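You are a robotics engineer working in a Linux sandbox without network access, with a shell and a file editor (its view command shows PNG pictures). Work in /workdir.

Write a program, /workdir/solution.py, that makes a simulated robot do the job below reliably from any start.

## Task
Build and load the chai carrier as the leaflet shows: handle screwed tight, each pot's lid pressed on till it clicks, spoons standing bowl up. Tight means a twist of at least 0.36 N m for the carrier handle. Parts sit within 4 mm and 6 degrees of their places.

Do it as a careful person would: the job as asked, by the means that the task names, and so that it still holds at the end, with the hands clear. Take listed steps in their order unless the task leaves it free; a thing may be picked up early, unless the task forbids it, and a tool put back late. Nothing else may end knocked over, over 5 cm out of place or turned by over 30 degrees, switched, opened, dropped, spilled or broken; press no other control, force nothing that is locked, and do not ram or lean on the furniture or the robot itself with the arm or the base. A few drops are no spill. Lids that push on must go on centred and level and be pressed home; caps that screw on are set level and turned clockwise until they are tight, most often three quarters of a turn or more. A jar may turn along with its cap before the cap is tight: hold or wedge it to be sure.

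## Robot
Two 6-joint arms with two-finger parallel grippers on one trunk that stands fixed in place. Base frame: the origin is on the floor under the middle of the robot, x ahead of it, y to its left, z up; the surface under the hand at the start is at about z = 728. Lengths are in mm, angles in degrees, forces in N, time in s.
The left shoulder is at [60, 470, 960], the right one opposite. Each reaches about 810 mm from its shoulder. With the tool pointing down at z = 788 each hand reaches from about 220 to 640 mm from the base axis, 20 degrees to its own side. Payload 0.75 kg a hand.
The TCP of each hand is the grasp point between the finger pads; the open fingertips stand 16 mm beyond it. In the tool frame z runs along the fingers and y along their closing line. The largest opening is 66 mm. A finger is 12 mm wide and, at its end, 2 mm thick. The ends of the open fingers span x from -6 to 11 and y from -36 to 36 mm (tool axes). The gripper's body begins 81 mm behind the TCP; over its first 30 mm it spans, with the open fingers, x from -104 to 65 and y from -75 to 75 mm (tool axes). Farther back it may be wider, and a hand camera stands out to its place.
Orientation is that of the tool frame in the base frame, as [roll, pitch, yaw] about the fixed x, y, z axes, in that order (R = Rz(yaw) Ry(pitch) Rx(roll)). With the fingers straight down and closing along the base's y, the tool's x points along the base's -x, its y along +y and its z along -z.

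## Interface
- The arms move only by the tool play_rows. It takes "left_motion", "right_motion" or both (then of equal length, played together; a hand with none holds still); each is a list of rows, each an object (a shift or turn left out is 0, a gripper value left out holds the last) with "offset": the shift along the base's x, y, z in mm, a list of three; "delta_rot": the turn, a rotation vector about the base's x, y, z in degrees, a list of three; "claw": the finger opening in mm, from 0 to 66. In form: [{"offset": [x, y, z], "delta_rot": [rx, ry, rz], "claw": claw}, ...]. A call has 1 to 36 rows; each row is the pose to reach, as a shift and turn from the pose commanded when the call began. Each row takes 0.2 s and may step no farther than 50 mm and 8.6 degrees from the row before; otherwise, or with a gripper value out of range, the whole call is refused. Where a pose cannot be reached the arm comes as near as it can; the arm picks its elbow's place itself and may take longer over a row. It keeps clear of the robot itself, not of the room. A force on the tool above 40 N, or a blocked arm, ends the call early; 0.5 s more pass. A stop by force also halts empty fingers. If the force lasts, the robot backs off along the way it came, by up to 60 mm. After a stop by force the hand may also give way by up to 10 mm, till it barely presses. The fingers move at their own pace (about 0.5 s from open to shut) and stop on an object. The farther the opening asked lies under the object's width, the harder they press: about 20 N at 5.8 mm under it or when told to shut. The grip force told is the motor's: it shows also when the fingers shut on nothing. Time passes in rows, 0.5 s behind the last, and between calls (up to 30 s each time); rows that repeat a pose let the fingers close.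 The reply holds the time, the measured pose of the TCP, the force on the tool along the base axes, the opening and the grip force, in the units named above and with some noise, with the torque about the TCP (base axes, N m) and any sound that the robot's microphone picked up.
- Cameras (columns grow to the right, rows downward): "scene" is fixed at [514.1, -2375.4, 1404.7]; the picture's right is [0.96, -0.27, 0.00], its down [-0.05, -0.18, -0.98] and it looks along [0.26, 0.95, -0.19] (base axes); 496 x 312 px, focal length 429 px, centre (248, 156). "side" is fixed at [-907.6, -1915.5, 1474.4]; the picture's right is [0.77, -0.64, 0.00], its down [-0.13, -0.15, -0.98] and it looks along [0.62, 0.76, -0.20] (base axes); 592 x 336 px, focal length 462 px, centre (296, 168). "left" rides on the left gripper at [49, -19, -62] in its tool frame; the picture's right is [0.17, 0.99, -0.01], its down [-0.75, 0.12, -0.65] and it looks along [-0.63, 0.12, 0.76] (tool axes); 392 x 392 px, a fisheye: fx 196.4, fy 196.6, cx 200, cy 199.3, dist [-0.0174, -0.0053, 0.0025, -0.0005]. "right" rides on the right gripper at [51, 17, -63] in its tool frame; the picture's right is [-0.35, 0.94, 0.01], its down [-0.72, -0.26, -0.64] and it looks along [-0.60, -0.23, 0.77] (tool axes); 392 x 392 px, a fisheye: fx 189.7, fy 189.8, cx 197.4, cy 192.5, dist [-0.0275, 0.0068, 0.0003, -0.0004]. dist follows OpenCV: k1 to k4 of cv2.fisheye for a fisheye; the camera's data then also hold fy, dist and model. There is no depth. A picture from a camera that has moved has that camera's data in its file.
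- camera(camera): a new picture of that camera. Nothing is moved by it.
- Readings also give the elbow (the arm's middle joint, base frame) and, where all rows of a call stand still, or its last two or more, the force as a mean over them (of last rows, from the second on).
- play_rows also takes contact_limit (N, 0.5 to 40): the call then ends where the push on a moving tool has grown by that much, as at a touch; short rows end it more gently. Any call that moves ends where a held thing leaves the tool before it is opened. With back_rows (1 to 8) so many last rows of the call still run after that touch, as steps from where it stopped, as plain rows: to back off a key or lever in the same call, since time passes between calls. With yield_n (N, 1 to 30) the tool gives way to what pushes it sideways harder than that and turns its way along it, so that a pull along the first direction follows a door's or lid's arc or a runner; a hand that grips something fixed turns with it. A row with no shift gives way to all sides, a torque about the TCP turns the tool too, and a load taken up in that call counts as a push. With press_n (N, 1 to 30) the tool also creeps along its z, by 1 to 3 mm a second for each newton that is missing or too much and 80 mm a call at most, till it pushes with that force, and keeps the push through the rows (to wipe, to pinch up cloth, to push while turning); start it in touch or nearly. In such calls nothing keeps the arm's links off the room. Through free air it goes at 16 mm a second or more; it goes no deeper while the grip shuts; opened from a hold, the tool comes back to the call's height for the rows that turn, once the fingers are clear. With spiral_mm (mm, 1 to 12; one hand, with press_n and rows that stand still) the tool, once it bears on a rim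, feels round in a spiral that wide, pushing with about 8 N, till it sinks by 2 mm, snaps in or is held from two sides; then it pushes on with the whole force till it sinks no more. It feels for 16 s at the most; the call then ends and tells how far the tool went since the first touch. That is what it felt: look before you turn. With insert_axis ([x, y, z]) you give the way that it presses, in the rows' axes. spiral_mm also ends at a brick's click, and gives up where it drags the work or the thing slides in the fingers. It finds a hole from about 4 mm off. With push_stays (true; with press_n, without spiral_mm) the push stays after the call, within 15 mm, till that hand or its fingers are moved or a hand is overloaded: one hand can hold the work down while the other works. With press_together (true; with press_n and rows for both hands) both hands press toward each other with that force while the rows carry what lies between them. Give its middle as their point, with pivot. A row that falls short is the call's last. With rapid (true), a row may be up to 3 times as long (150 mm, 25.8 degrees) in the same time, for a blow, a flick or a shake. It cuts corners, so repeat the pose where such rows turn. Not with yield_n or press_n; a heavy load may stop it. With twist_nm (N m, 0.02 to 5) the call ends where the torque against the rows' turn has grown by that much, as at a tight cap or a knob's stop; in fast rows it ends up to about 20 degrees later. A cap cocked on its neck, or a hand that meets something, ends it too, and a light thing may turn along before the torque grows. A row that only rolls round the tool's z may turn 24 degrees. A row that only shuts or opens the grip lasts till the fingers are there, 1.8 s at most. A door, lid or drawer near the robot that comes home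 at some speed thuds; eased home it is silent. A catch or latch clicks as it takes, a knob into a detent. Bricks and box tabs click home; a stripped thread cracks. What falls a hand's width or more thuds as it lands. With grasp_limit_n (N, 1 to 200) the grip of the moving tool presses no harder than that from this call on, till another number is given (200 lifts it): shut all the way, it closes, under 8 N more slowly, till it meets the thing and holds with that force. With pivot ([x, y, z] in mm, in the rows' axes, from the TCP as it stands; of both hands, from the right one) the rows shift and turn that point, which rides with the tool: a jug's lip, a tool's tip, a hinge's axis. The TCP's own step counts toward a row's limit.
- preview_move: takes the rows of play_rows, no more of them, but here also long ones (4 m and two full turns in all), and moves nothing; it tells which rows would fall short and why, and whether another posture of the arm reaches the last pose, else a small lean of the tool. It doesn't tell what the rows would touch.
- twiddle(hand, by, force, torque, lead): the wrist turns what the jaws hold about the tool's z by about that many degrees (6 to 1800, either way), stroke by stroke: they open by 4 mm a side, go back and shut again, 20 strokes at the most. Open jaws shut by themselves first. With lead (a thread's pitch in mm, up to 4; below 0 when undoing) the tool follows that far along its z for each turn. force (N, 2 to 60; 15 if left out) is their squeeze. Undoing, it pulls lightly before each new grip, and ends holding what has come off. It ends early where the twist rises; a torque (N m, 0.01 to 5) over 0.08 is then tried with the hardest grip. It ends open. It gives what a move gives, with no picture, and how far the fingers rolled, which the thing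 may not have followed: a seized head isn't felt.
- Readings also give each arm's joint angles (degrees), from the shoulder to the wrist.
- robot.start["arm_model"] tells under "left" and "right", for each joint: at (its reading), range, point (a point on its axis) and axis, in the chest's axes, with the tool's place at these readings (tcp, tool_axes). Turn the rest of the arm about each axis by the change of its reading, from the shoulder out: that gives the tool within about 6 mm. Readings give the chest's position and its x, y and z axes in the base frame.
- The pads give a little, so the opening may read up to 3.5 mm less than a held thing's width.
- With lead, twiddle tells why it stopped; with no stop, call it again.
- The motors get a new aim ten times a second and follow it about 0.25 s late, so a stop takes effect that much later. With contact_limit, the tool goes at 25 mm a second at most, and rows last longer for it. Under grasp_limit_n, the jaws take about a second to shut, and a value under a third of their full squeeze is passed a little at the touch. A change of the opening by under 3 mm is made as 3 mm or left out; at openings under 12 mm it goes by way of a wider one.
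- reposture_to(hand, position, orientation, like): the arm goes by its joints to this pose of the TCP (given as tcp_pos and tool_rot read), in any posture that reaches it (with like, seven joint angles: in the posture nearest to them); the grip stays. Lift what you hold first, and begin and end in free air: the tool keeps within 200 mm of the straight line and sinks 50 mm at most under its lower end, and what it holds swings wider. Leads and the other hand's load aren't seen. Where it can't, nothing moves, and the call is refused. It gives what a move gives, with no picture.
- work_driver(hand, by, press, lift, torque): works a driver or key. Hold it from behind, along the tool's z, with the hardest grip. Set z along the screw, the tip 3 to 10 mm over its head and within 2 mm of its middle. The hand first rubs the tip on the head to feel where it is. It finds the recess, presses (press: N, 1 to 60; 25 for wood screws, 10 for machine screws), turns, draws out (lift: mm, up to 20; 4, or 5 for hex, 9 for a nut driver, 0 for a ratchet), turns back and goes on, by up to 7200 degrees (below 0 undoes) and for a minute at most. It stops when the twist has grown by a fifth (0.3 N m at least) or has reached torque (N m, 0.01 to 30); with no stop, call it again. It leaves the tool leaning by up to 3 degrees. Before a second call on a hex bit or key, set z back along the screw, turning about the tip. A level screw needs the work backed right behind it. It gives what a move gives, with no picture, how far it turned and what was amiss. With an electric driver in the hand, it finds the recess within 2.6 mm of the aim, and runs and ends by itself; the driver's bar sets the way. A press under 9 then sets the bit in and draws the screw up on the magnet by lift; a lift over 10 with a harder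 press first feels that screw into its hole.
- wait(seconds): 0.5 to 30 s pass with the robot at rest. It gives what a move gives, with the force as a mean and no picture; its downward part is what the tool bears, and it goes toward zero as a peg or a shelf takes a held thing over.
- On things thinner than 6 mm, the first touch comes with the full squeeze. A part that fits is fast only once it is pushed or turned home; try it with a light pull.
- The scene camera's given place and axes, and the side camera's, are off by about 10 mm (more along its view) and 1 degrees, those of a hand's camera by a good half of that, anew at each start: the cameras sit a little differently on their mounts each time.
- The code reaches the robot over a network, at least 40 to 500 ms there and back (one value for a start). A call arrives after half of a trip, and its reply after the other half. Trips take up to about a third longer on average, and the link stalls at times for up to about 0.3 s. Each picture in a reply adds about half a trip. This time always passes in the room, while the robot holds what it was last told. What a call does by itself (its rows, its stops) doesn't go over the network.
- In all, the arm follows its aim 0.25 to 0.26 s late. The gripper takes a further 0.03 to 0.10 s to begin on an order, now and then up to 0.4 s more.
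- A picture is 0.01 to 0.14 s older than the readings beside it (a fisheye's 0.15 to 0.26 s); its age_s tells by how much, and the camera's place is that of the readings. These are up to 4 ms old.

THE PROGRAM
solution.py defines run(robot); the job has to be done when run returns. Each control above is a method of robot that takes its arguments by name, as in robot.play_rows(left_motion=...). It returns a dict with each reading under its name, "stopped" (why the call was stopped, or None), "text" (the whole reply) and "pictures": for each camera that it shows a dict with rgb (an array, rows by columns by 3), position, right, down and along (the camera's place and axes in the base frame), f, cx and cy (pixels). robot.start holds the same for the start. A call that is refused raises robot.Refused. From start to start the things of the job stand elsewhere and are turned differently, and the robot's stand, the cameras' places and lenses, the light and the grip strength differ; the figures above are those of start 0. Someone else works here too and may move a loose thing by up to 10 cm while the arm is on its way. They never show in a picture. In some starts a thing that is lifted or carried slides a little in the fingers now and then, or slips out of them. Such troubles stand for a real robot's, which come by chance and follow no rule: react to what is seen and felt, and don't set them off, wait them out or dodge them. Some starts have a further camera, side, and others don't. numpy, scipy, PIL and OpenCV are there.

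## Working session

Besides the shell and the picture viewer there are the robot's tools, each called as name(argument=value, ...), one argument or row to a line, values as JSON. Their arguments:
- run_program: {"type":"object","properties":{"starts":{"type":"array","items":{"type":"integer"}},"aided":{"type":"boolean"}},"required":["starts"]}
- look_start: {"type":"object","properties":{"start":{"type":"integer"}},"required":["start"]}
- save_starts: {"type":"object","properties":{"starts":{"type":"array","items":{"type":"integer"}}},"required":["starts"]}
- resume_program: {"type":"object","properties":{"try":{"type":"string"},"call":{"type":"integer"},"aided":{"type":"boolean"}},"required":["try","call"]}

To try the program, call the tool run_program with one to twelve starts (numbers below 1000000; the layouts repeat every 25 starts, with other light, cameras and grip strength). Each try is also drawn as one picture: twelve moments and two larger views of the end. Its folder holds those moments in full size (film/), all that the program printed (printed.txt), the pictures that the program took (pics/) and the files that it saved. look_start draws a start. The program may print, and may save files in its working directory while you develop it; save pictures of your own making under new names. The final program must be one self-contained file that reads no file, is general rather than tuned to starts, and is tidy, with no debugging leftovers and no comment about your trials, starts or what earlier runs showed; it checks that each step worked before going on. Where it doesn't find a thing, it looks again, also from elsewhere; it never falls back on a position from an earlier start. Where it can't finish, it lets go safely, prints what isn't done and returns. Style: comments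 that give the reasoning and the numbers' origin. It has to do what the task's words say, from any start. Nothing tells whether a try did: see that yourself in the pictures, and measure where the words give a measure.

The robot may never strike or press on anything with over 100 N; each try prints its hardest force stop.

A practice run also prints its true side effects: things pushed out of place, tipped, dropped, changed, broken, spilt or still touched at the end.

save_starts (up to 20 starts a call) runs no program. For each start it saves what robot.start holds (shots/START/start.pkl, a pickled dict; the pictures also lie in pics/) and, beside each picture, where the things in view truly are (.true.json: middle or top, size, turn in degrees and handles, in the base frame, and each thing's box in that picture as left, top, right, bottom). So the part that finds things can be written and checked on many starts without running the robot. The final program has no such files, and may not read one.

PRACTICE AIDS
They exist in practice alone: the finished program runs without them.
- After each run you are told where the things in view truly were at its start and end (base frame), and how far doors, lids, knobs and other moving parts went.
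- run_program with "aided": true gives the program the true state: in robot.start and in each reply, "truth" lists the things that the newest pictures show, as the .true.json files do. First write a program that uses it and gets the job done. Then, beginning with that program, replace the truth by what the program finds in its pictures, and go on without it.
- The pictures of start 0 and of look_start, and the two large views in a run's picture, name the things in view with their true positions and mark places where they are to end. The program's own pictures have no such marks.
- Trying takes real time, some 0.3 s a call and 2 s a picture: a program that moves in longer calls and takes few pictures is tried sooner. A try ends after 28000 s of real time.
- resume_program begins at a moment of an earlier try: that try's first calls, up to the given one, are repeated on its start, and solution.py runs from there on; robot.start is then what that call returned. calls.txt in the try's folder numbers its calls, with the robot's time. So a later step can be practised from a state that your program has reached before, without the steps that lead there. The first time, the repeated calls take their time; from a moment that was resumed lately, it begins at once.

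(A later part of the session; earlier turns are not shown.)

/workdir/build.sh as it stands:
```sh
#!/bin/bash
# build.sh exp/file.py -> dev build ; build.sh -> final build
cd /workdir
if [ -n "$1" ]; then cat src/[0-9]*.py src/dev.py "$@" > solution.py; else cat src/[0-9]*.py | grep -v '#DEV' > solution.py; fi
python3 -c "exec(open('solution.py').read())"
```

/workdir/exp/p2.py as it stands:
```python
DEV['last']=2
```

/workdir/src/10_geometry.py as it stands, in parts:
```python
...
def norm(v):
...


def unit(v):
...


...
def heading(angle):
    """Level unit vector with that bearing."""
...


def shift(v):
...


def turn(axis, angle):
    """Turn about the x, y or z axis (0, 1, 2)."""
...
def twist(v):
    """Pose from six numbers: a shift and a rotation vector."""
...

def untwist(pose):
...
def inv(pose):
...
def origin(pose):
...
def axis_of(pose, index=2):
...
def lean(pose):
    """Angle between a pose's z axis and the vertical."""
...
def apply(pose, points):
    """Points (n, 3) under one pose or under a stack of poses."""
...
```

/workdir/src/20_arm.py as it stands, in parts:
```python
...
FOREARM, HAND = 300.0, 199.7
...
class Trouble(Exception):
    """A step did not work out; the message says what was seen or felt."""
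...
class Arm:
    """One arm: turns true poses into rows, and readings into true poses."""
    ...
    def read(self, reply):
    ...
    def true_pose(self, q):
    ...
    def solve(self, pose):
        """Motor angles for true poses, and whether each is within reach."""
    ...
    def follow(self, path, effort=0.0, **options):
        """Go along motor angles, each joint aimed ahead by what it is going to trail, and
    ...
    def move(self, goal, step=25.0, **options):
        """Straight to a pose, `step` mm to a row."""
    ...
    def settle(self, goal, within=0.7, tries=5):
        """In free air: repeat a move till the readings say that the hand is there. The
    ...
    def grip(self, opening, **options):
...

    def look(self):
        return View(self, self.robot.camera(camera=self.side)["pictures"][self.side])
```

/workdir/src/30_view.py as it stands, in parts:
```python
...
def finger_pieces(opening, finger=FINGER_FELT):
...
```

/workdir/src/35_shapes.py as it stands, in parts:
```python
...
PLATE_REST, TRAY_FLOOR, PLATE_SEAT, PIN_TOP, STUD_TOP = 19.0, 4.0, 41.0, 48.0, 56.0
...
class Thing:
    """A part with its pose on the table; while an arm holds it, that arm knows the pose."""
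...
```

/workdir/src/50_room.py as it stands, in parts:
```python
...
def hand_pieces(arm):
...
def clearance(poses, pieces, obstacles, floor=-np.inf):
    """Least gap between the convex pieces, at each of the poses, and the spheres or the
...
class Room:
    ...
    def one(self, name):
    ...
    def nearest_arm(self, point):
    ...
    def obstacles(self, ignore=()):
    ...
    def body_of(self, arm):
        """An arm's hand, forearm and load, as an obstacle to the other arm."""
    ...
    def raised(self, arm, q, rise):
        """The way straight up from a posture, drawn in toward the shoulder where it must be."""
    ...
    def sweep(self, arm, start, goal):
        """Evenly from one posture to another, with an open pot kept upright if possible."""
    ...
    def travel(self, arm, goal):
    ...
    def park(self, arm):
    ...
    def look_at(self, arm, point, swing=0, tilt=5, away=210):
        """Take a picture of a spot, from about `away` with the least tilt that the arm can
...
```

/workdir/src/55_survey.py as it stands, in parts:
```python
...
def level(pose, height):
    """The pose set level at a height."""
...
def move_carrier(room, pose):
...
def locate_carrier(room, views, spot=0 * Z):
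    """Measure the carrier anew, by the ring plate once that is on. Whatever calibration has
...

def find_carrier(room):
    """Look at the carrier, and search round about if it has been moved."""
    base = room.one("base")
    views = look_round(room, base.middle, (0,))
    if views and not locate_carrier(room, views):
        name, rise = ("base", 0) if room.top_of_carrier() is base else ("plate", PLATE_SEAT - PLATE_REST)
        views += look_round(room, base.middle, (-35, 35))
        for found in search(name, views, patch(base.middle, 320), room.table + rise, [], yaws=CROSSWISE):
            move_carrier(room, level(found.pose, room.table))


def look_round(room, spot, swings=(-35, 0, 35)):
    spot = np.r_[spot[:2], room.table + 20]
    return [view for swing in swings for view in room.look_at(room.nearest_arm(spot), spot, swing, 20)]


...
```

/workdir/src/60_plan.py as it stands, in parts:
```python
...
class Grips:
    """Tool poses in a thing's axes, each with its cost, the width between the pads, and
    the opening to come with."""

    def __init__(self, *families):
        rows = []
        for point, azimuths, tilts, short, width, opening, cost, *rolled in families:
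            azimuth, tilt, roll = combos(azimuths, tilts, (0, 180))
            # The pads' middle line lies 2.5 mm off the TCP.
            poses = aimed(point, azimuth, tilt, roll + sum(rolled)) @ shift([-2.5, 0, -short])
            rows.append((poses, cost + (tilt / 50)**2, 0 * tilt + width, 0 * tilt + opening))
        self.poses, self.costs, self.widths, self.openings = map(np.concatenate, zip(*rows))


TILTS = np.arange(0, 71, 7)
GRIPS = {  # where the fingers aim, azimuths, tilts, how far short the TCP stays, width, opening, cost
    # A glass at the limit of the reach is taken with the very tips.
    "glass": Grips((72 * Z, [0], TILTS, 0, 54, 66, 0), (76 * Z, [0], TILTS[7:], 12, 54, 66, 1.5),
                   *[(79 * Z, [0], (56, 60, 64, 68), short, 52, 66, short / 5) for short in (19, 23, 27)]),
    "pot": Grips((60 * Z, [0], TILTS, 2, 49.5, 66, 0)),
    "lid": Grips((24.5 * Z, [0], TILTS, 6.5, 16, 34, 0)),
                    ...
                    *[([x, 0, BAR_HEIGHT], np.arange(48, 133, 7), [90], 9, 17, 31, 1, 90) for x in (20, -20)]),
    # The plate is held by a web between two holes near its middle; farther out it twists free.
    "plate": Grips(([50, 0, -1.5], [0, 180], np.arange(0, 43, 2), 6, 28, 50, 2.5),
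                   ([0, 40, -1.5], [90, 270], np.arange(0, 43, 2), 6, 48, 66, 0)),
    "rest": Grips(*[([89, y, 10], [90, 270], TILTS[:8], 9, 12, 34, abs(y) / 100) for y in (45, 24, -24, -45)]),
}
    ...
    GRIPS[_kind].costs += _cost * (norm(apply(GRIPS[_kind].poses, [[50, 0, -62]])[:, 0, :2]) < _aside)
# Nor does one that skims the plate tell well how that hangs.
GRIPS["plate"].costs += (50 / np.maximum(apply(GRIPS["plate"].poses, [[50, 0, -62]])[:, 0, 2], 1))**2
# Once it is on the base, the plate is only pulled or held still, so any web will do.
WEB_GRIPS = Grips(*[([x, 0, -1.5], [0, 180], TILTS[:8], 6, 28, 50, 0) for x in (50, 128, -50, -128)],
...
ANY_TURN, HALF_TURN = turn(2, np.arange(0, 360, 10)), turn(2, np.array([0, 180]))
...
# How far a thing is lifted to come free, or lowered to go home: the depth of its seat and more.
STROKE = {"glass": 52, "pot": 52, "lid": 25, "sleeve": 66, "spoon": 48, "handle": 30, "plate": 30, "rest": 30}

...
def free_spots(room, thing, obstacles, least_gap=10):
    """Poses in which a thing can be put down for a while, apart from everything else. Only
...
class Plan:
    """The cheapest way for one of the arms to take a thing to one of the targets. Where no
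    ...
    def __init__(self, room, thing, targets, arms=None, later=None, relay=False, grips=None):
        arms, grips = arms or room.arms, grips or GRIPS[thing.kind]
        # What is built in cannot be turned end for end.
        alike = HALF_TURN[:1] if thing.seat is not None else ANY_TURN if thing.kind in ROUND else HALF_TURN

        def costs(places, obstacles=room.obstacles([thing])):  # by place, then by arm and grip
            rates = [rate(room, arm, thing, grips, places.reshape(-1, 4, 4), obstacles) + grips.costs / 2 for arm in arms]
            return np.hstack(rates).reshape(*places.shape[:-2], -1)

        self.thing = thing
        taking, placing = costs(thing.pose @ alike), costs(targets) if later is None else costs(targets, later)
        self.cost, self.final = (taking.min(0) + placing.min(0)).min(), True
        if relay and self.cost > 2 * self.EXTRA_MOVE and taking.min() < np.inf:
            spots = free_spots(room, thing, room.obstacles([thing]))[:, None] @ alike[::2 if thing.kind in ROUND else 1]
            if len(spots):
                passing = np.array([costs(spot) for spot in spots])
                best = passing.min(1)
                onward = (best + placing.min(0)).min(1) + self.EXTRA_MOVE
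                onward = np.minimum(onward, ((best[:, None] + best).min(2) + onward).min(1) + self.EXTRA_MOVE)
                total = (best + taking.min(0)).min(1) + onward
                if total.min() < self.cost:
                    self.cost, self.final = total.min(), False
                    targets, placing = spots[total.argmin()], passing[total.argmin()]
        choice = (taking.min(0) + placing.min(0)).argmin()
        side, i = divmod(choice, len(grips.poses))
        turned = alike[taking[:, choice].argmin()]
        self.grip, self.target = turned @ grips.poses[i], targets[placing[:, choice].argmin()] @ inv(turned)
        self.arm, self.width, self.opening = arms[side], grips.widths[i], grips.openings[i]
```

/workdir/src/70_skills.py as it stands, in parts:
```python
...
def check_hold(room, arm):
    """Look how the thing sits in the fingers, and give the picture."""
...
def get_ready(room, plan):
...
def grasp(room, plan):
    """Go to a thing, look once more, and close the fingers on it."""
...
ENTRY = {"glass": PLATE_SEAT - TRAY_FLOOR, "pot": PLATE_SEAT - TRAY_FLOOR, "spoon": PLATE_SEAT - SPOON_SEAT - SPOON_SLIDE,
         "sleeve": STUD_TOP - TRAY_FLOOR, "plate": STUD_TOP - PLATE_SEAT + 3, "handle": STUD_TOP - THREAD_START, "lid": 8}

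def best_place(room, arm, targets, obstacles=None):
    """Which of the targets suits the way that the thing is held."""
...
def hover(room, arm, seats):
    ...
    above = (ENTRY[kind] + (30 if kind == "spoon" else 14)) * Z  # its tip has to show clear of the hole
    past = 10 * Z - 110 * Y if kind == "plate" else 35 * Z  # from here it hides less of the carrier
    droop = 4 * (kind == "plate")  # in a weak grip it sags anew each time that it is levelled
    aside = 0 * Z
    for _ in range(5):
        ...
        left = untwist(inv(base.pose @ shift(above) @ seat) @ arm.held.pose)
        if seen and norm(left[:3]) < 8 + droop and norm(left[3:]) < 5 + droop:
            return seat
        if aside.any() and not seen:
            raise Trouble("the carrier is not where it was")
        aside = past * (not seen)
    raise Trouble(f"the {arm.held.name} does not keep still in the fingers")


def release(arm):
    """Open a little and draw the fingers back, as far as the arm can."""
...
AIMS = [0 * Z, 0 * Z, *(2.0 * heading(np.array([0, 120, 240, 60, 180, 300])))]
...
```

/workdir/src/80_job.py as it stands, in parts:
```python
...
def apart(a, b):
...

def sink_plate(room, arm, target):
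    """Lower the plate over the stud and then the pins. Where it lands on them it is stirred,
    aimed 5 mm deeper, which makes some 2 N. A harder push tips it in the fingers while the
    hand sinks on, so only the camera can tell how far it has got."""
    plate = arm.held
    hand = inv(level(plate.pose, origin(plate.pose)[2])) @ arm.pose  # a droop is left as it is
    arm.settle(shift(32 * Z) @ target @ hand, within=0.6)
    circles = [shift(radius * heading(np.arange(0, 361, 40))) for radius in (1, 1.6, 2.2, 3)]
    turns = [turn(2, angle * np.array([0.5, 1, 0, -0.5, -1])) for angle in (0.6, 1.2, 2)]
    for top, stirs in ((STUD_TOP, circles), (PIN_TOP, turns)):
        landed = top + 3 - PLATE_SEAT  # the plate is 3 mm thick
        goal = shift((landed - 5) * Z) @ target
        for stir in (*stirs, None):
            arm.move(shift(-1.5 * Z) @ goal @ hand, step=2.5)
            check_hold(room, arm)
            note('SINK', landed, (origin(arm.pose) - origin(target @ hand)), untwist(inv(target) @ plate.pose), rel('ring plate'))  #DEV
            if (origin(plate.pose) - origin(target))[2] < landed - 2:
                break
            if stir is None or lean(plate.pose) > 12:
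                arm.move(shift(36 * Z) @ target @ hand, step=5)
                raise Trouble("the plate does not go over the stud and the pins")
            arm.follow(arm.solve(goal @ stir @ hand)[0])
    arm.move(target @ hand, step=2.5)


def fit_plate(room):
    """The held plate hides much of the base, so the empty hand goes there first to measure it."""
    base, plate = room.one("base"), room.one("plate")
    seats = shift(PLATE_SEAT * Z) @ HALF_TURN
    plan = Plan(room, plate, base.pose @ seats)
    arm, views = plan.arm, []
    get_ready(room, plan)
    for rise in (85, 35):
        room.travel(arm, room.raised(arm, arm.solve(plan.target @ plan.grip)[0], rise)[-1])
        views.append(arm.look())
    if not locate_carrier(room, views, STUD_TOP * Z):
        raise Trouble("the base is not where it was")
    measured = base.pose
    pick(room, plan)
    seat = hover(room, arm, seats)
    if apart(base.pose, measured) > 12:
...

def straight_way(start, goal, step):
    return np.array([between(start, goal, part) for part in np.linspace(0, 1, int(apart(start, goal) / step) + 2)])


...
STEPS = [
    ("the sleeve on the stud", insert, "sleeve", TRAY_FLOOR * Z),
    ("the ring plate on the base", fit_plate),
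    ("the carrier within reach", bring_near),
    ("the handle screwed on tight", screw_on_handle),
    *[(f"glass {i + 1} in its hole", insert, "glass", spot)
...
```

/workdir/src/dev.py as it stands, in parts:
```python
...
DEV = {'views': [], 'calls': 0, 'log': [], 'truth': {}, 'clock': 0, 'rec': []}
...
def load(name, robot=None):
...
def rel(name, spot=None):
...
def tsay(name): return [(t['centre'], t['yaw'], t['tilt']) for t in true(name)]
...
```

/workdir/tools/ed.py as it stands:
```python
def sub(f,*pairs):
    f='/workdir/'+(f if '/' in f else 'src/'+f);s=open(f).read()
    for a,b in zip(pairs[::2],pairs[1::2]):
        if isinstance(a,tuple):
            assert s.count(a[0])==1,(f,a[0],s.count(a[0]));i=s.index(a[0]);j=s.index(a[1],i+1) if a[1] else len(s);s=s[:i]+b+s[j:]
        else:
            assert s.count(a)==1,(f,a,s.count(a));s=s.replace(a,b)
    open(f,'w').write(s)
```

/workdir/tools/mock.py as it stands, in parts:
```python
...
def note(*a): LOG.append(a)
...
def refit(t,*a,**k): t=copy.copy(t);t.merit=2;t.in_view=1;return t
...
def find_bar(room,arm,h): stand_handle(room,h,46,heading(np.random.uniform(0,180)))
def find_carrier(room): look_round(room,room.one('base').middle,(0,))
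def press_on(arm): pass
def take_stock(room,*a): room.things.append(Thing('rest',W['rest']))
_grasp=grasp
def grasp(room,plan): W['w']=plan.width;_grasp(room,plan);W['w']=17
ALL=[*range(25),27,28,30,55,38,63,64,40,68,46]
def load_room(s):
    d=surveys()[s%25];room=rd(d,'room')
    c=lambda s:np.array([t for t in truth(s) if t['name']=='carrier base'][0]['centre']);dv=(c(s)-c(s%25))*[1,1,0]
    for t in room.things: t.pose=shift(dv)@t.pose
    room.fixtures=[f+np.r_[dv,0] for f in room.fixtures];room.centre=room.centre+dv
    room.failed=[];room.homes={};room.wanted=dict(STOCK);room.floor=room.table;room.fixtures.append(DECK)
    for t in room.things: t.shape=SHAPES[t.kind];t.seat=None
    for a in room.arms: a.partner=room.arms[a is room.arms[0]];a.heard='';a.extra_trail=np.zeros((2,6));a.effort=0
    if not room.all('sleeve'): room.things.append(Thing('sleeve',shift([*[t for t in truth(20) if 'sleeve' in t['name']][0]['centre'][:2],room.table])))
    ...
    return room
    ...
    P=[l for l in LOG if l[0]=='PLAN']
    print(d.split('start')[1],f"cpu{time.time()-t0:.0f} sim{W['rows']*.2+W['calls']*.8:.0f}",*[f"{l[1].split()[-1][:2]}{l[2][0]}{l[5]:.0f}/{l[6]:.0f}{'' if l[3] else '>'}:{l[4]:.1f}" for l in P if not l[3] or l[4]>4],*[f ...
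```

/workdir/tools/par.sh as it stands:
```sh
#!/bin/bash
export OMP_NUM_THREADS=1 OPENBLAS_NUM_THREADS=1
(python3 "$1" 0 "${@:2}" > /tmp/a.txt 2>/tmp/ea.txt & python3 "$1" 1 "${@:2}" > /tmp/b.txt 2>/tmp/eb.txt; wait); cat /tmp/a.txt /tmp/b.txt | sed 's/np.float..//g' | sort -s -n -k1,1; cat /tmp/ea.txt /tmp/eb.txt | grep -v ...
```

```bash
cd /workdir/tools && cat > e.py <<'E'
from ed import *
sub('70_skills.py',
'''        if seen and norm(left[:3]) < 8 + droop and norm(left[3:]) < 5 + droop:
''','''        if seen and norm(left[:3]) < 8 and norm(left[3:]) < 5:
''',
'''    past = 10 * Z - 110 * Y if kind == "plate" else 35 * Z  # from here it hides less of the carrier
    droop = 4 * (kind == "plate")  # in a weak grip it sags anew each time that it is levelled
''','',
'''        aside = past * (not seen)
''','''        aside = 35 * Z * (not seen)  # from higher up it hides less of the carrier
''',
''' "plate": STUD_TOP - PLATE_SEAT + 3,''','')
sub('55_survey.py',
'''def find_carrier(room):''','''def find_carrier(room, arm=None):''',
'''    views = look_round(room, base.middle, (0,))''','''    views = look_round(room, base.middle, (0,), arm)''',
'''look_round(room, base.middle, (-35, 35))''','''look_round(room, base.middle, (-35, 35), arm)''',
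'''def look_round(room, spot, swings=(-35, 0, 35)):''','''def look_round(room, spot, swings=(-35, 0, 35), arm=None):''',
'''room.look_at(room.nearest_arm(spot), spot, swing, 20)''','''room.look_at(arm or room.nearest_arm(spot), spot, swing, 20)''')
sub('60_plan.py',
'''    the opening to come with."""
''','''    the opening to come with. `ends` are the same grips at the time of placing."""
''',
'''map(np.concatenate, zip(*rows))
''','''map(np.concatenate, zip(*rows))
        self.ends = self
''',
('''    # The plate is held by a web between''','''    "rest": Grips('''),
'''    # The plate is held by a web between two holes near its middle; farther out it twists free.
    "plate": Grips(([50, 0, -1.5], [0, 180], FINE_TILTS, 6, 28, 50, 1.5),
                   ([0, 40, -1.5], [270], FINE_TILTS, 6, 48, 66, 0), ([0, 40, -1.5], [90], FINE_TILTS, 6, 48, 66, 1)),
''',
'''TILTS = np.arange(0, 71, 7)
''','''TILTS, FINE_TILTS = np.arange(0, 71, 7), np.arange(0, 43, 2)
''',
('''# Nor does one that skims''','''# Once it is on the base'''),
'''# In a grip of under 31 N the plate sags about the closing line, till the fingers jam in its
# holes at a tilt of about 44 degrees. The nearer the grip is to that tilt, the better.
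FIRM_GRIP = 31
SAGGING_GRIPS, _sagged = [Grips(([50, 0, -1.5], [180], tilts, 5, 28, 50, 2), ([0, 40, -1.5], [270], tilts, 5, 48, 66, 0))
                          for tilts in (FINE_TILTS, 44 + 0 * FINE_TILTS)]
SAGGING_GRIPS.ends = _sagged
SAGGING_GRIPS.costs += (lean(SAGGING_GRIPS.poses) - lean(_sagged.poses)) / 20
for _grips in (GRIPS["plate"], _sagged):  # a camera that skims the plate tells poorly how it hangs
    _grips.costs += (50 / np.maximum(apply(_grips.poses, [[50, 0, -62]])[:, 0, 2], 20))**2
''',
'''"plate": 30, "rest": 30}''','''"plate": 36, "rest": 30}''',
'''        def costs(places, obstacles=room.obstacles([thing])):  # by place, then by arm and grip''',
'''        now = room.obstacles([thing])

        def costs(places, grips=grips, obstacles=now):  # by place, then by arm and grip''',
'''costs(targets) if later is None else costs(targets, later)''','''costs(targets, grips.ends, now if later is None else later)''',
'''free_spots(room, thing, room.obstacles([thing]))[:, None] @ alike''','''free_spots(room, thing, now)[:, None] @ alike''',
'''        self.arm, self.width,''','''        self.end_grip = turned @ grips.ends.poses[i]
        self.arm, self.width,''',
'''ROUND else HALF_TURN

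        now''','''ROUND else HALF_TURN
        now''')
sub('80_job.py',('def sink_plate(','def straight_way('),
'''def sink_plate(room, arm, target):
    """Lower the plate over the stud and then the pins; tells whether it got there. Where it
    lands on them it is stirred, aimed 5 mm deeper, which makes some 2 N. A harder push tips it
    in the fingers while the hand sinks on, so only the camera can tell how far it has got."""
    plate = arm.held
    for height in (60, 36, 36, 36):
        room.travel(arm, arm.solve(shift(height * Z) @ target @ inv(arm.in_hand))[0])
        check_hold(room, arm)
        if height < 40 and lean(plate.pose) < 3:
            break
    hand = inv(level(plate.pose, origin(plate.pose)[2])) @ arm.pose  # a slight sag is left as it is
    arm.settle(shift(32 * Z) @ target @ hand, within=0.6)
    circles = [shift(radius * heading(np.arange(0, 361, 40))) for radius in (1, 1.6, 2.2, 3)]
    turns = [turn(2, angle * np.array([0.5, 1, 0, -0.5, -1])) for angle in (0.6, 1.2, 2)]
    for top, stirs in ((STUD_TOP, circles), (PIN_TOP, turns)):
        landed = top + 3 - PLATE_SEAT  # the plate is 3 mm thick
        goal = shift((landed - 5) * Z) @ target
        for stir in (*stirs, None):
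            arm.move(shift(-1.5 * Z) @ goal @ hand, step=2.5)
            check_hold(room, arm)
            note('SINK', landed, (origin(arm.pose) - origin(target @ hand)), untwist(inv(target) @ plate.pose), rel('ring plate'))  #DEV
            if (origin(plate.pose) - origin(target))[2] < landed - 2:
                break
            if stir is None or lean(plate.pose) > 10:
                arm.move(shift(36 * Z) @ target @ hand, step=5)
                return False
            arm.follow(arm.solve(goal @ stir @ hand)[0])
    arm.move(target @ hand, step=2.5)
    return True


def lift_plate(room, plan, sagging):
    """Lift the plate till its lowest edge is clear of the rest. One that is to sag is held
    with no more than the weakest grip's 20 N meanwhile, and with less at each new try."""
    arm, plate = plan.arm, plan.thing
    grasp(room, plan)
    if sagging:
        arm.grip(0, grasp_limit_n=20 - min(2 * len(room.failed), 6))
    for _ in range(5):
        arm.move(shift(25 * Z) @ arm.pose, step=5)
        check_hold(room, arm)
        if apply(plate.pose, plate.shape.corners)[:, 2].min() > room.table + PLATE_REST + 10:
            break
    arm.grip(0, grasp_limit_n=200)


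def fit_plate(room):
    """The held plate hides the base, so the empty hand goes there first to measure it. From
    then on the other hand's camera tells by how much the base has moved."""
    base, plate = room.one("base"), room.one("plate")
    seats = shift(PLATE_SEAT * Z) @ HALF_TURN
    sagging = min(arm.strength() for arm in room.arms) < FIRM_GRIP
    plan = Plan(room, plate, base.pose @ seats, grips=SAGGING_GRIPS if sagging else None)
    arm, views = plan.arm, []
    find_carrier(room, arm.partner)
    watched = base.pose
    get_ready(room, plan)
    for rise in (85, 35):
        room.travel(arm, room.raised(arm, arm.solve(plan.target @ plan.end_grip)[0], rise)[-1])
        views.append(arm.look())
    if not locate_carrier(room, views, STUD_TOP * Z):
        raise Trouble("the base is not where it was")
    correction = base.pose @ inv(watched)
    note('correction', sagging, untwist(inv(watched) @ base.pose))  #DEV
    lift_plate(room, plan, sagging)
    aside = arm.q
    for aim in AIMS:
        room.travel(arm, aside)
        find_carrier(room, arm.partner)
        room.park(arm.partner)
        note('watched', untwist(inv(watched) @ base.pose), tsay('base'))  #DEV
        move_carrier(room, correction @ (base.pose if apart(base.pose, watched) > 1.5 else watched))
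        target = best_place(room, arm, base.pose @ seats)
        if sink_plate(room, arm, shift(aim) @ target):
            break
    else:
        raise Trouble("the plate does not go over the stud and the pins")
    release(arm)
    found = refit(Thing("plate", target), [arm.look()], slack=(6, 6, 6, 4, 4, 4), reaches=(10, 8, 6, 4, 3, 2))
    plate.pose, off = found.pose, untwist(inv(target) @ found.pose)
    note('INSPECT plate', found.merit, off, rel('ring plate'))  #DEV
    if found.merit < 1 or abs(off[2]) > 4.5 or norm(off[3:5]) > 2.5:  # on one pin it would lean by 3 degrees
        raise Trouble("the plate does not lie flat on the sleeve")
    plate.seat = inv(base.pose) @ target
    move_carrier(room, level(plate.pose @ inv(plate.seat), origin(base.pose)[2]))


''')
sub('20_arm.py','''    def look(self):''','''    def strength(self):
        """How hard the empty fingers can squeeze."""
        self.grip(0, grasp_limit_n=200)
        return self.reply[self.side + "_grip_force"]

    def look(self):''')
E
python3 e.py; sed -n '/    def raised/,$p' ../src/50_room.py
```

```text
    def raised(self, arm, q, rise):
        """The way straight up from a posture, drawn in toward the shoulder where it must be."""
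        pose = arm.true_pose(q)
        for back in (0, 0.3, 0.6, 1.0) if rise else ():
            path = arm.straight(shift(rise * (Z - back * heading(arm.outward(origin(pose))))) @ pose, q, 20)
            if path is not None:
                return path
        return []

    def route(self, arm, goal):
        """Motor angles that lead to a posture without touching anything, or None."""
        pieces = finger_pieces(arm.width) + hand_pieces(arm)
        if arm.held:
            pieces += [apply(arm.in_hand, piece) for piece in arm.held.shape.pieces]
        obstacles = np.vstack([self.obstacles(), self.body_of(arm.partner)])
        ends = arm.true_pose(np.array([arm.q, goal]))
        end_gaps = clearance(ends, pieces, obstacles, self.floor)
        if end_gaps[1] < -3:
            return None

        def lack(path):
            """How much of its safe distance a path lacks at the worst; 1 is a touch."""
            path = np.array(path)
            poses = arm.true_pose(np.vstack([path, (path[1:] + path[:-1]) / 2]))
            if np.abs(np.diff(path, axis=0)).max(initial=0) > 31 or self.spills(arm, poses):
                return np.inf
            # 22 mm allows for sag and cut corners; near the ends, what they leave will do.
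            away = cdist(origin(poses), origin(ends))
            need = np.minimum(22, (np.minimum(end_gaps - 2, 10) + 0.12 * np.maximum(away - 40, 0)).min(1))
            # Away from the ends, stay over the glasses too: one may have been moved.
            aside = cdist(origin(poses)[:, :2], origin(ends)[:, :2]).min(1)
            floor = np.maximum(self.floor, self.table + 80 * (aside > 80))
            return max(0, ((need - clearance(poses, pieces, obstacles, floor)) / np.maximum(need, 5)).max())

        def exits(q, steps):
            """The best way out to each height."""
            legs = [[q] + leg for step in steps
                    for leg in [arm.straight(shift(step) @ arm.true_pose(q), q, 12)] if leg]
            legs = [leg for leg in legs if lack(leg) < 0.6] or [[q]]
            return [min((leg + self.raised(arm, leg[-1], rise) for leg in legs), key=lack) for rise in RISES]

        best = (0.6, None)
        for steps, via in ((SIDESTEPS[:1], []), (SIDESTEPS, []), (SIDESTEPS, [self.home(arm)])):
            if not via:
                lasts = exits(goal, steps)
                pairs = [(first, last[::-1]) for first in exits(arm.q, steps) for last in lasts]
            for path, last in sorted(pairs, key=lambda pair: len(pair[0] + pair[1])):
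                for q in via + last[:1]:
                    path = path + self.sweep(arm, path[-1], q)
                path = path + last[1:]
                best = min(best, (lack(path), path[1:]), key=lambda pair: pair[0])
                if best[0] < 0.1:
                    return best[1]
        note('tight route', best[0])  #DEV
        return best[1]

    def spills(self, arm, poses):
        return arm.held and arm.held.kind == "pot" and \
            lean(poses @ arm.in_hand).max() > lean(arm.pose @ arm.in_hand) + 12

    def sweep(self, arm, start, goal):
        """Evenly from one posture to another, with an open pot kept upright if possible."""
        count = int(np.max(np.abs(goal - start) / [3.5, 3.5, 4.5, 7, 6, 7])) + 1
        path = np.linspace(start, goal, count + 1)[1:]
        if arm.held and arm.held.kind == "pot":
            for q in path[:-1]:
                pose = arm.true_pose(q)
                righting = np.degrees(np.cross(axis_of(pose @ arm.in_hand), Z)) @ pose[:3, :3]
                upright, ok = arm.solve(pose @ twist(np.r_[0, 0, 0, righting]))
                if ok:
                    q[:] = upright
        return list(path)

    def travel(self, arm, goal):
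        path = self.route(arm, goal)
        if path is None:
            self.failed.append(arm.true_pose(goal))
            raise Trouble(f"no free way for the {arm.side} arm")
        arm.extra_trail *= 0.7
        stopped = arm.follow(path)
        if stopped:
            raise Trouble(f"the {arm.side} arm was stopped on its way: {stopped}")
        miss = untwist(inv(arm.true_pose(goal)) @ arm.pose)
        arm.command_known &= norm(miss[:3]) < 6 and norm(miss[3:]) < 1  # what friction can explain
        arm.fix_command()
        if norm(origin(arm.pose) - origin(arm.true_pose(goal))) > 14:
            raise Trouble(f"the {arm.side} arm is held up at {origin(arm.pose).round()}")

    def is_parked(self, arm):
        return norm(origin(arm.pose) - origin(arm.true_pose(self.home(arm)))) < 30

    def park(self, arm):
        if not self.is_parked(arm):
            self.travel(arm, self.home(arm))

    def look_at(self, arm, point, swing=0, tilt=5, away=210):
        """Take a picture of a spot, from about `away` with the least tilt that the arm can
        reach. Gives it in a list, which is empty if there is no way there."""
        if not arm.partner.held:
            self.park(arm.partner)
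        for more in (0, 50, 100):
            tilts = np.arange(tilt, 62, 4.0)
            q, ok = arm.solve(aimed(point, arm.outward(point) + swing, tilts)
                              @ shift(np.outer(away + more + tilts, [0.08, 0, -1])))
            for goal in q[ok][:4:3]:
                if clearance(arm.true_pose(goal[None]), finger_pieces(arm.width) + hand_pieces(arm),
                             self.obstacles(), self.floor) > 12 and self.route(arm, goal) is not None:
                    self.travel(arm, goal)
                    return [arm.look()]
        return []
```

```bash
cd /workdir/tools && cat > e.py <<'E'
from ed import *
sub('20_arm.py','''        self.grip(0, grasp_limit_n=200)
        return self.reply[self.side + "_grip_force"]
''','''        opening = self.width
        self.grip(0, grasp_limit_n=200)
        force = self.reply[self.side + "_grip_force"]
        self.grip(opening)
        return force
''')
s=open('mock.py').read()
s=s.replace('''_grasp=grasp
def grasp(room,plan): W['w']=plan.width;_grasp(room,plan);W['w']=17
''','''_grasp=grasp
def grasp(room,plan): W['w']=plan.width;_grasp(room,plan);W['w']=17 if plan.thing.seat is not None else plan.width
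import os
Arm.strength=lambda s:float(os.environ.get('GRIP',33))
_lift=lift_plate
def lift_plate(room,plan,sagging):
    _lift(room,plan,sagging)
    if sagging: plan.arm.move(shift(50*Z)@plan.arm.pose);plan.arm.in_hand=inv(plan.end_grip)
if os.environ.get('N'): STEPS[:]=STEPS[:int(os.environ['N'])]
''').replace("def find_carrier(room): look_round(room,room.one('base').middle,(0,))","def find_carrier(room,arm=None):\n    if not look_round(room,room.one('base').middle,(0,),arm): print('NO VIEW')").replace("if not l[3] or l[4]>4]","if not l[3] or l[4]>4 or (l[1]=='plate' and len(STEPS)<3)],*[l[7].round() for l in P if l[1]=='plate' and len(STEPS)<3]")
open('mock.py','w').write(s)
E
python3 e.py; cd ..; (export N=2 GRIP=20; time tools/par.sh tools/mock.py) 2>&1 | cut -c1-200
```

```text
0 cpu1 sim101 pll2/2:2.9 [ 0. 43.  3.] 
1 cpu1 sim97 plr20/20:2.7 [ -0. -44.   2.] 
2 cpu6 sim136 slr28/28>:4.9 pll34/34:2.6 [ 0. 45.  1.] 
3 cpu7 sim129 slr14/14>:5.1 pll16/16:2.7 [ -0. -44.   3.] 
4 cpu1 sim97 plr18/18:2.6 [ -0. -44.   2.] 
5 cpu11 sim136 slr14/14>:4.9 pll4/4:2.8 [ 0. 43.  3.] 
6 cpu1 sim88 pll8/8:2.7 [ -0. -43.   3.] 
7 cpu1 sim100 plr20/20:2.5 [ 0. 44.  2.] 
8 cpu1 sim102 plr8/8:2.6 [ 0. 43.  3.] 
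9 cpu1 sim98 plr8/8:2.7 [ -0. -43.   3.] 
10 cpu7 sim135 slr14/14>:4.6 pll24/24:2.4 [ 0. 44.  2.] 
11 cpu1 sim89 pll20/20:2.6 [ -0. -44.   2.] 
12 cpu13 sim116 slr0/0>:4.7 plr8/8:2.8 [ -0. -43.   3.] 
13 cpu6 sim127 slr0/0>:5.2 pll32/32:2.6 [ -0. -45.   1.] 
14 cpu1 sim96 plr16/16:3.2 [ -0. -44.   3.] 
15 cpu1 sim98 pll0/0:2.8 [ 0. 42.  4.] 
16 cpu7 sim132 slr7/7>:4.1 pll24/24:2.6 [ 0. 44.  2.] 
17 cpu1 sim94 slr42/42:4.1 pll20/20:2.6 [ -0. -44.   2.] 
18 cpu1 sim106 plr8/8:2.7 [ 0. 43.  3.] 
19 cpu7 sim129 slr7/7>:4.0 pll20/20:2.7 [ 0. 44.  2.] 
20 cpu1 sim111 plr18/18:2.6 [ 0. 44.  2.] 
21 cpu1 sim98 plr28/28:2.8 [ -0. -45.   2.] 
22 cpu1 sim100 plr22/22:2.8 [ -0. -44.   2.] 
23 cpu1 sim104 plr16/16:2.8 [ 0. 44.  3.] 
24 cpu1 sim100 plr16/16:2.7 [ -0. -44.   3.] 
27 cpu1 sim93 slr49/49:4.1 pll14/14:2.6 [ -0. -44.   3.] 
28 cpu7 sim128 slr14/14>:5.1 plr10/10:2.6 [ 0. 43.  3.] 
30 cpu1 sim97 plr24/24:2.5 [ -0. -44.   2.] 
38 cpu1 sim97 plr32/32:2.6 [ -0. -45.   1.] 
40 cpu1 sim98 plr24/24:2.7 [ -0. -44.   2.] 
46 cpu7 sim129 slr7/7>:4.9 pll0/0:2.9 [ 0. 42.  4.] 
55 cpu1 sim98 plr36/36:2.6 [ -0. -45.   1.] 
63 cpu1 sim98 pll18/18:2.5 [ 0. 44.  2.] 
64 cpu7 sim128 slr21/21>:4.2 pll28/28:2.3 [ 0. 45.  2.] 
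68 cpu1 sim95 slr49/49:4.8 pll18/18:2.6 [ -0. -44.   2.] 

real	0m55.321s
user	1m40.440s
sys	0m0.493s
```

```bash
cd /workdir/tools && cat > e.py <<'E'
from ed import *
sub('50_room.py','''        return arm.held and arm.held.kind == "pot" and''','''        return arm.held and arm.held.kind in KEPT_LEVEL and''',
'''with an open pot kept upright if possible.''','''with what is held kept level if it has to be.''',
'''        if arm.held and arm.held.kind == "pot":''','''        if arm.held and arm.held.kind in KEPT_LEVEL:''',
'''RISES = ''','''KEPT_LEVEL = ("pot", "plate")  # one would spill, the other swing in the fingers
RISES = ''')
E
python3 e.py; grep -n -B3 -A3 "^KEPT_LEVEL" ../src/50_room.py; cd ..; (export N=2 GRIP=20; tools/par.sh tools/mock.py) 2>&1 | grep -E "@|NO|Error" | cut -c1-200;  (export N=2 GRIP=33; tools/par.sh tools/mock.py) 2>&1 | sed 's/cpu.*pl\([lr]\)/\1/' | cut -c1-200 | paste - - -
```

```text
11-                 + [spheres(box([100], (-470, 470), [860]), 70)])
12-# A way leaves each of its ends by one of these steps aside, and then by one of the rises.
13-SIDESTEPS = [0 * Z, *[far * heading(angle) + 15 * Z for far in (35, 75) for angle in range(0, 360, 45)]]
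14:KEPT_LEVEL = ("pot", "plate")  # one would spill, the other swing in the fingers
15-RISES = (0, 50, 100, 160, 220)
16-
17-
AttributeError: 'NoneType' object has no attribute 'Refused'
0 l16/16:2.5 [ -0. -39.   5.] 	1 r20/20:1.8 [ -0. -44.   3.] 	2 l0/0:1.2 [ -0. -38.   4.] 
3 l16/16:1.6 [ -0. -44.   4.] 	4 r26/26:3.6 [ -0. -40.   5.] 	5 l20/20:2.0 [ -0. -44.   3.] 
6 l18/18:2.4 [ -0. -39.   5.] 	7 r0/0:1.2 [-0. 38.  4.] 	8 r14/14:1.9 [ 0. 44.  4.] 
9 r20/20:2.9 [ -0. -40.   5.] 	10 l10/10:1.3 [ 0. 44.  4.] 	11 l20/20:2.3 [ -0. -44.   3.] 
12 l20/20:3.8 [-54.   0.   3.] 	13 l32/32:3.0 [ -0. -45.   2.] 	14 r22/22:3.0 [ -0. -40.   5.] 
15 l18/18:3.2 [ -0. -39.   5.] 	16 l0/0:1.2 [ -0. -38.   4.] 	17 l20/20:1.8 [ -0. -44.   3.] 
18 r22/22:2.1 [ -0. -45.   3.] 	19 l12/12:1.4 [ 0. 44.  4.] 	20 r16/16:1.5 [ 0. 44.  4.] 
21 r26/26:4.3 [55. -0.  3.] 	22 r24/24:2.1 [ -0. -45.   3.] 	23 r4/4:1.4 [ -0. -38.   5.] 
24 r26/26:3.7 [ -0. -40.   5.] 	27 l22/22:3.0 [ 0. 44.  3.] [ -0. -40.   5.] [the ring plate: no free way for the left arm @sink_plate>travel] 	28 r16/16:2.7 [ 0. 44.  3.] [ 0. 44.  4.] [the ring plate: no free way for the right arm @sink_plate>travel] 
30 r24/24:2.0 [ -0. -45.   3.] 	38 r30/30:2.1 [ -0. -45.   2.] 	40 r24/24:2.0 [ -0. -45.   3.] 
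46 l24/24:2.5 [ -0. -45.   3.] 	55 r24/24:1.9 [ -0. -45.   3.] 	63 l10/10:2.0 [ 0. 44.  4.] [-0. 39.  5.] [the ring plate: no free way for the left arm @sink_plate>travel] 
64 l10/10:1.2 [ 0. 44.  4.] 	68 l28/28:4.2 [ -0. -41.   5.] 	
```

```bash
cd /workdir/tools && sed -i "s/a.heard='';/a.heard='';a.robot=types.SimpleNamespace(Refused=KeyError);/" mock.py && cd .. && (export N=2 GRIP=20; tools/par.sh tools/mock.py) 2>&1 | grep -E "@|NO|Error" | cut -c1-250; cat > tools/x.py <<'E'
__name__='x'
exec(open('mock.py').read())
for s in eval(sys.argv[1]):
    room=load(f'/tmp/fail{s}.pkl');arm=[a for a in room.arms if a.held][0];goal=arm.solve(room.failed[-1])[0]
    a=room.raised(arm,arm.q,100)[-1];b=room.raised(arm,goal,100)[-1]
    P=np.array(room.sweep(arm,a,b));pieces = finger_pieces(arm.width) + hand_pieces(arm);T=arm.true_pose(P);ob=np.vstack([room.obstacles(), room.body_of(arm.partner)])
    print(s,np.c_[P,lean(T@arm.in_hand),origin(T),clearance(T,pieces,ob),clearance(T,[apply(arm.in_hand, p) for p in arm.held.shape.pieces],ob,room.table+80)].round().astype(int)[::2])
E
cd tools; python3 x.py '[27]'
```

```text
2 cpu9 sim258 slr28/28>:4.9 pll34/34:2.6 pll8/18:3.2 pll14/24:3.7 [ 0. 45.  1.] [ 0. 44.  2.] [ 0. 44.  2.] [the ring plate: no free way for the left arm @sink_plate>travel] [the ring plate: no free way for the left arm @sink_plate>travel] [the ring 
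6 cpu5 sim209 pll8/8:2.7 plr16/20:3.6 plr28/32:5.0 [ -0. -43.   3.] [ -0. -44.   2.] [ -0. -45.   1.] [the ring plate: no free way for the left arm @sink_plate>travel] [the ring plate: no free way for the right arm @sink_plate>travel] [the ring plate
7 cpu2 sim164 plr20/20:2.5 plr4/20:2.8 [ 0. 44.  2.] [ 0. 44.  2.] [the ring plate: no free way for the right arm @sink_plate>travel] 
9 cpu4 sim214 plr8/8:2.7 plr12/24:3.3 plr14/42:4.9 [ -0. -43.   3.] [ -0. -44.   2.] [ -0. -41.   4.] [the ring plate: no free way for the right arm @sink_plate>travel] [the ring plate: no free way for the right arm @sink_plate>travel] [the ring plat
10 cpu7 sim197 slr14/14>:4.6 pll24/24:2.4 pll0/20:2.7 [ 0. 44.  2.] [ 0. 44.  2.] [the ring plate: no free way for the left arm @sink_plate>travel] 
12 cpu15 sim232 slr0/0>:4.7 plr8/8:2.8 plr14/22:3.4 plr16/42:4.8 [ -0. -43.   3.] [ -0. -44.   2.] [ -0. -41.   4.] [the ring plate: no free way for the right arm @sink_plate>travel] [the ring plate: no free way for the right arm @sink_plate>travel] 
16 cpu8 sim195 slr7/7>:4.1 pll24/24:2.6 pll2/22:2.8 [ 0. 44.  2.] [ 0. 44.  2.] [the ring plate: no free way for the left arm @sink_plate>travel] 
19 cpu7 sim192 slr7/7>:4.0 pll20/20:2.7 pll4/20:3.0 [ 0. 44.  2.] [ 0. 44.  2.] [the ring plate: no free way for the left arm @sink_plate>travel] 
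20 cpu1 sim173 plr18/18:2.6 plr6/20:2.9 [ 0. 44.  2.] [ 0. 44.  2.] [the ring plate: no free way for the right arm @sink_plate>travel] 
23 cpu2 sim166 plr16/16:2.8 plr8/20:3.1 [ 0. 44.  3.] [ 0. 44.  2.] [the ring plate: no free way for the right arm @sink_plate>travel] 
63 cpu2 sim157 pll18/18:2.5 pll6/20:2.8 [ 0. 44.  2.] [ 0. 44.  2.] [the ring plate: no free way for the left arm @sink_plate>travel] 
64 cpu7 sim193 slr21/21>:4.2 pll28/28:2.3 pll6/22:2.6 [ 0. 45.  2.] [ 0. 44.  2.] [the ring plate: no free way for the left arm @sink_plate>travel] 
27 [[-45  56  36 -12  98 -47   3 412  52 877  30  30]
 [-45  55  37 -10  97 -34   8 419  53 878  30  27]
 [-45  54  38  -8  95 -20  12 426  53 880  30  24]
 [-46  54  38  -5  93  -6  16 432  54 882  30  17]
 [-46  53  39  -3  92   8  19 439  55 885  30  16]
 [-46  52  39  -1  90  22  21 446  55 888  30  21]
 [-47  52  40   2  88  36  21 454  56 892  30  30]
 [-47  51  41   4  87  50  21 461  56 896  30  30]
 [-47  50  41   6  85  64  20 468  57 901  30  30]
 [-47  49  42   9  83  78  18 474  57 906  30  30]
 [-48  49  42  11  82  91  15 481  57 912  30  30]
 [-51  55  31  23  90 105   0 488  58 918  30  30]
 [-50  50  39  21  82 118   0 494  58 925  30  30]
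 [-48  46  44  18  77 133   0 501  58 932  30  30]]
```

```bash
cd /workdir/tools && cat > e.py <<'E'
from ed import *
sub('50_room.py',('''            for q in path[:-1]:
                pose = arm.true_pose(q)''','''        return list(path)'''),
'''            ups = np.linspace(*axis_of(arm.true_pose(np.array([start, goal])) @ arm.in_hand), count + 1)[1:]
            for q, up in zip(path, unit(ups)):
                wrist = arm.true_pose(q) @ shift(-HAND * Z)
                righting = np.degrees(np.cross(axis_of(wrist @ arm.in_hand), up)) @ wrist[:3, :3]
                upright, ok = arm.solve(wrist @ twist(np.r_[0, 0, 0, righting]) @ shift(HAND * Z))
                if ok:
                    q[:] = upright
''')
E
python3 e.py; grep -n -A6 "^def twist" ../src/10_geometry.py; cd ..; (export N=2 GRIP=20; tools/par.sh tools/mock.py; export GRIP=33; tools/par.sh tools/mock.py) 2>&1 | grep -E "@|NO|Error" | cut -c1-250
```

```text
60:def twist(v):
61-    """Pose from six numbers: a shift and a rotation vector."""
62-    pose = shift(v[:3])
63-    pose[:3, :3] = cv2.Rodrigues(np.radians(np.asarray(v[3:], float)))[0]
64-    return pose
65-
66-
```

```bash
cd /workdir && ./build.sh exp/p2.py
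```

```text
(no output)
```

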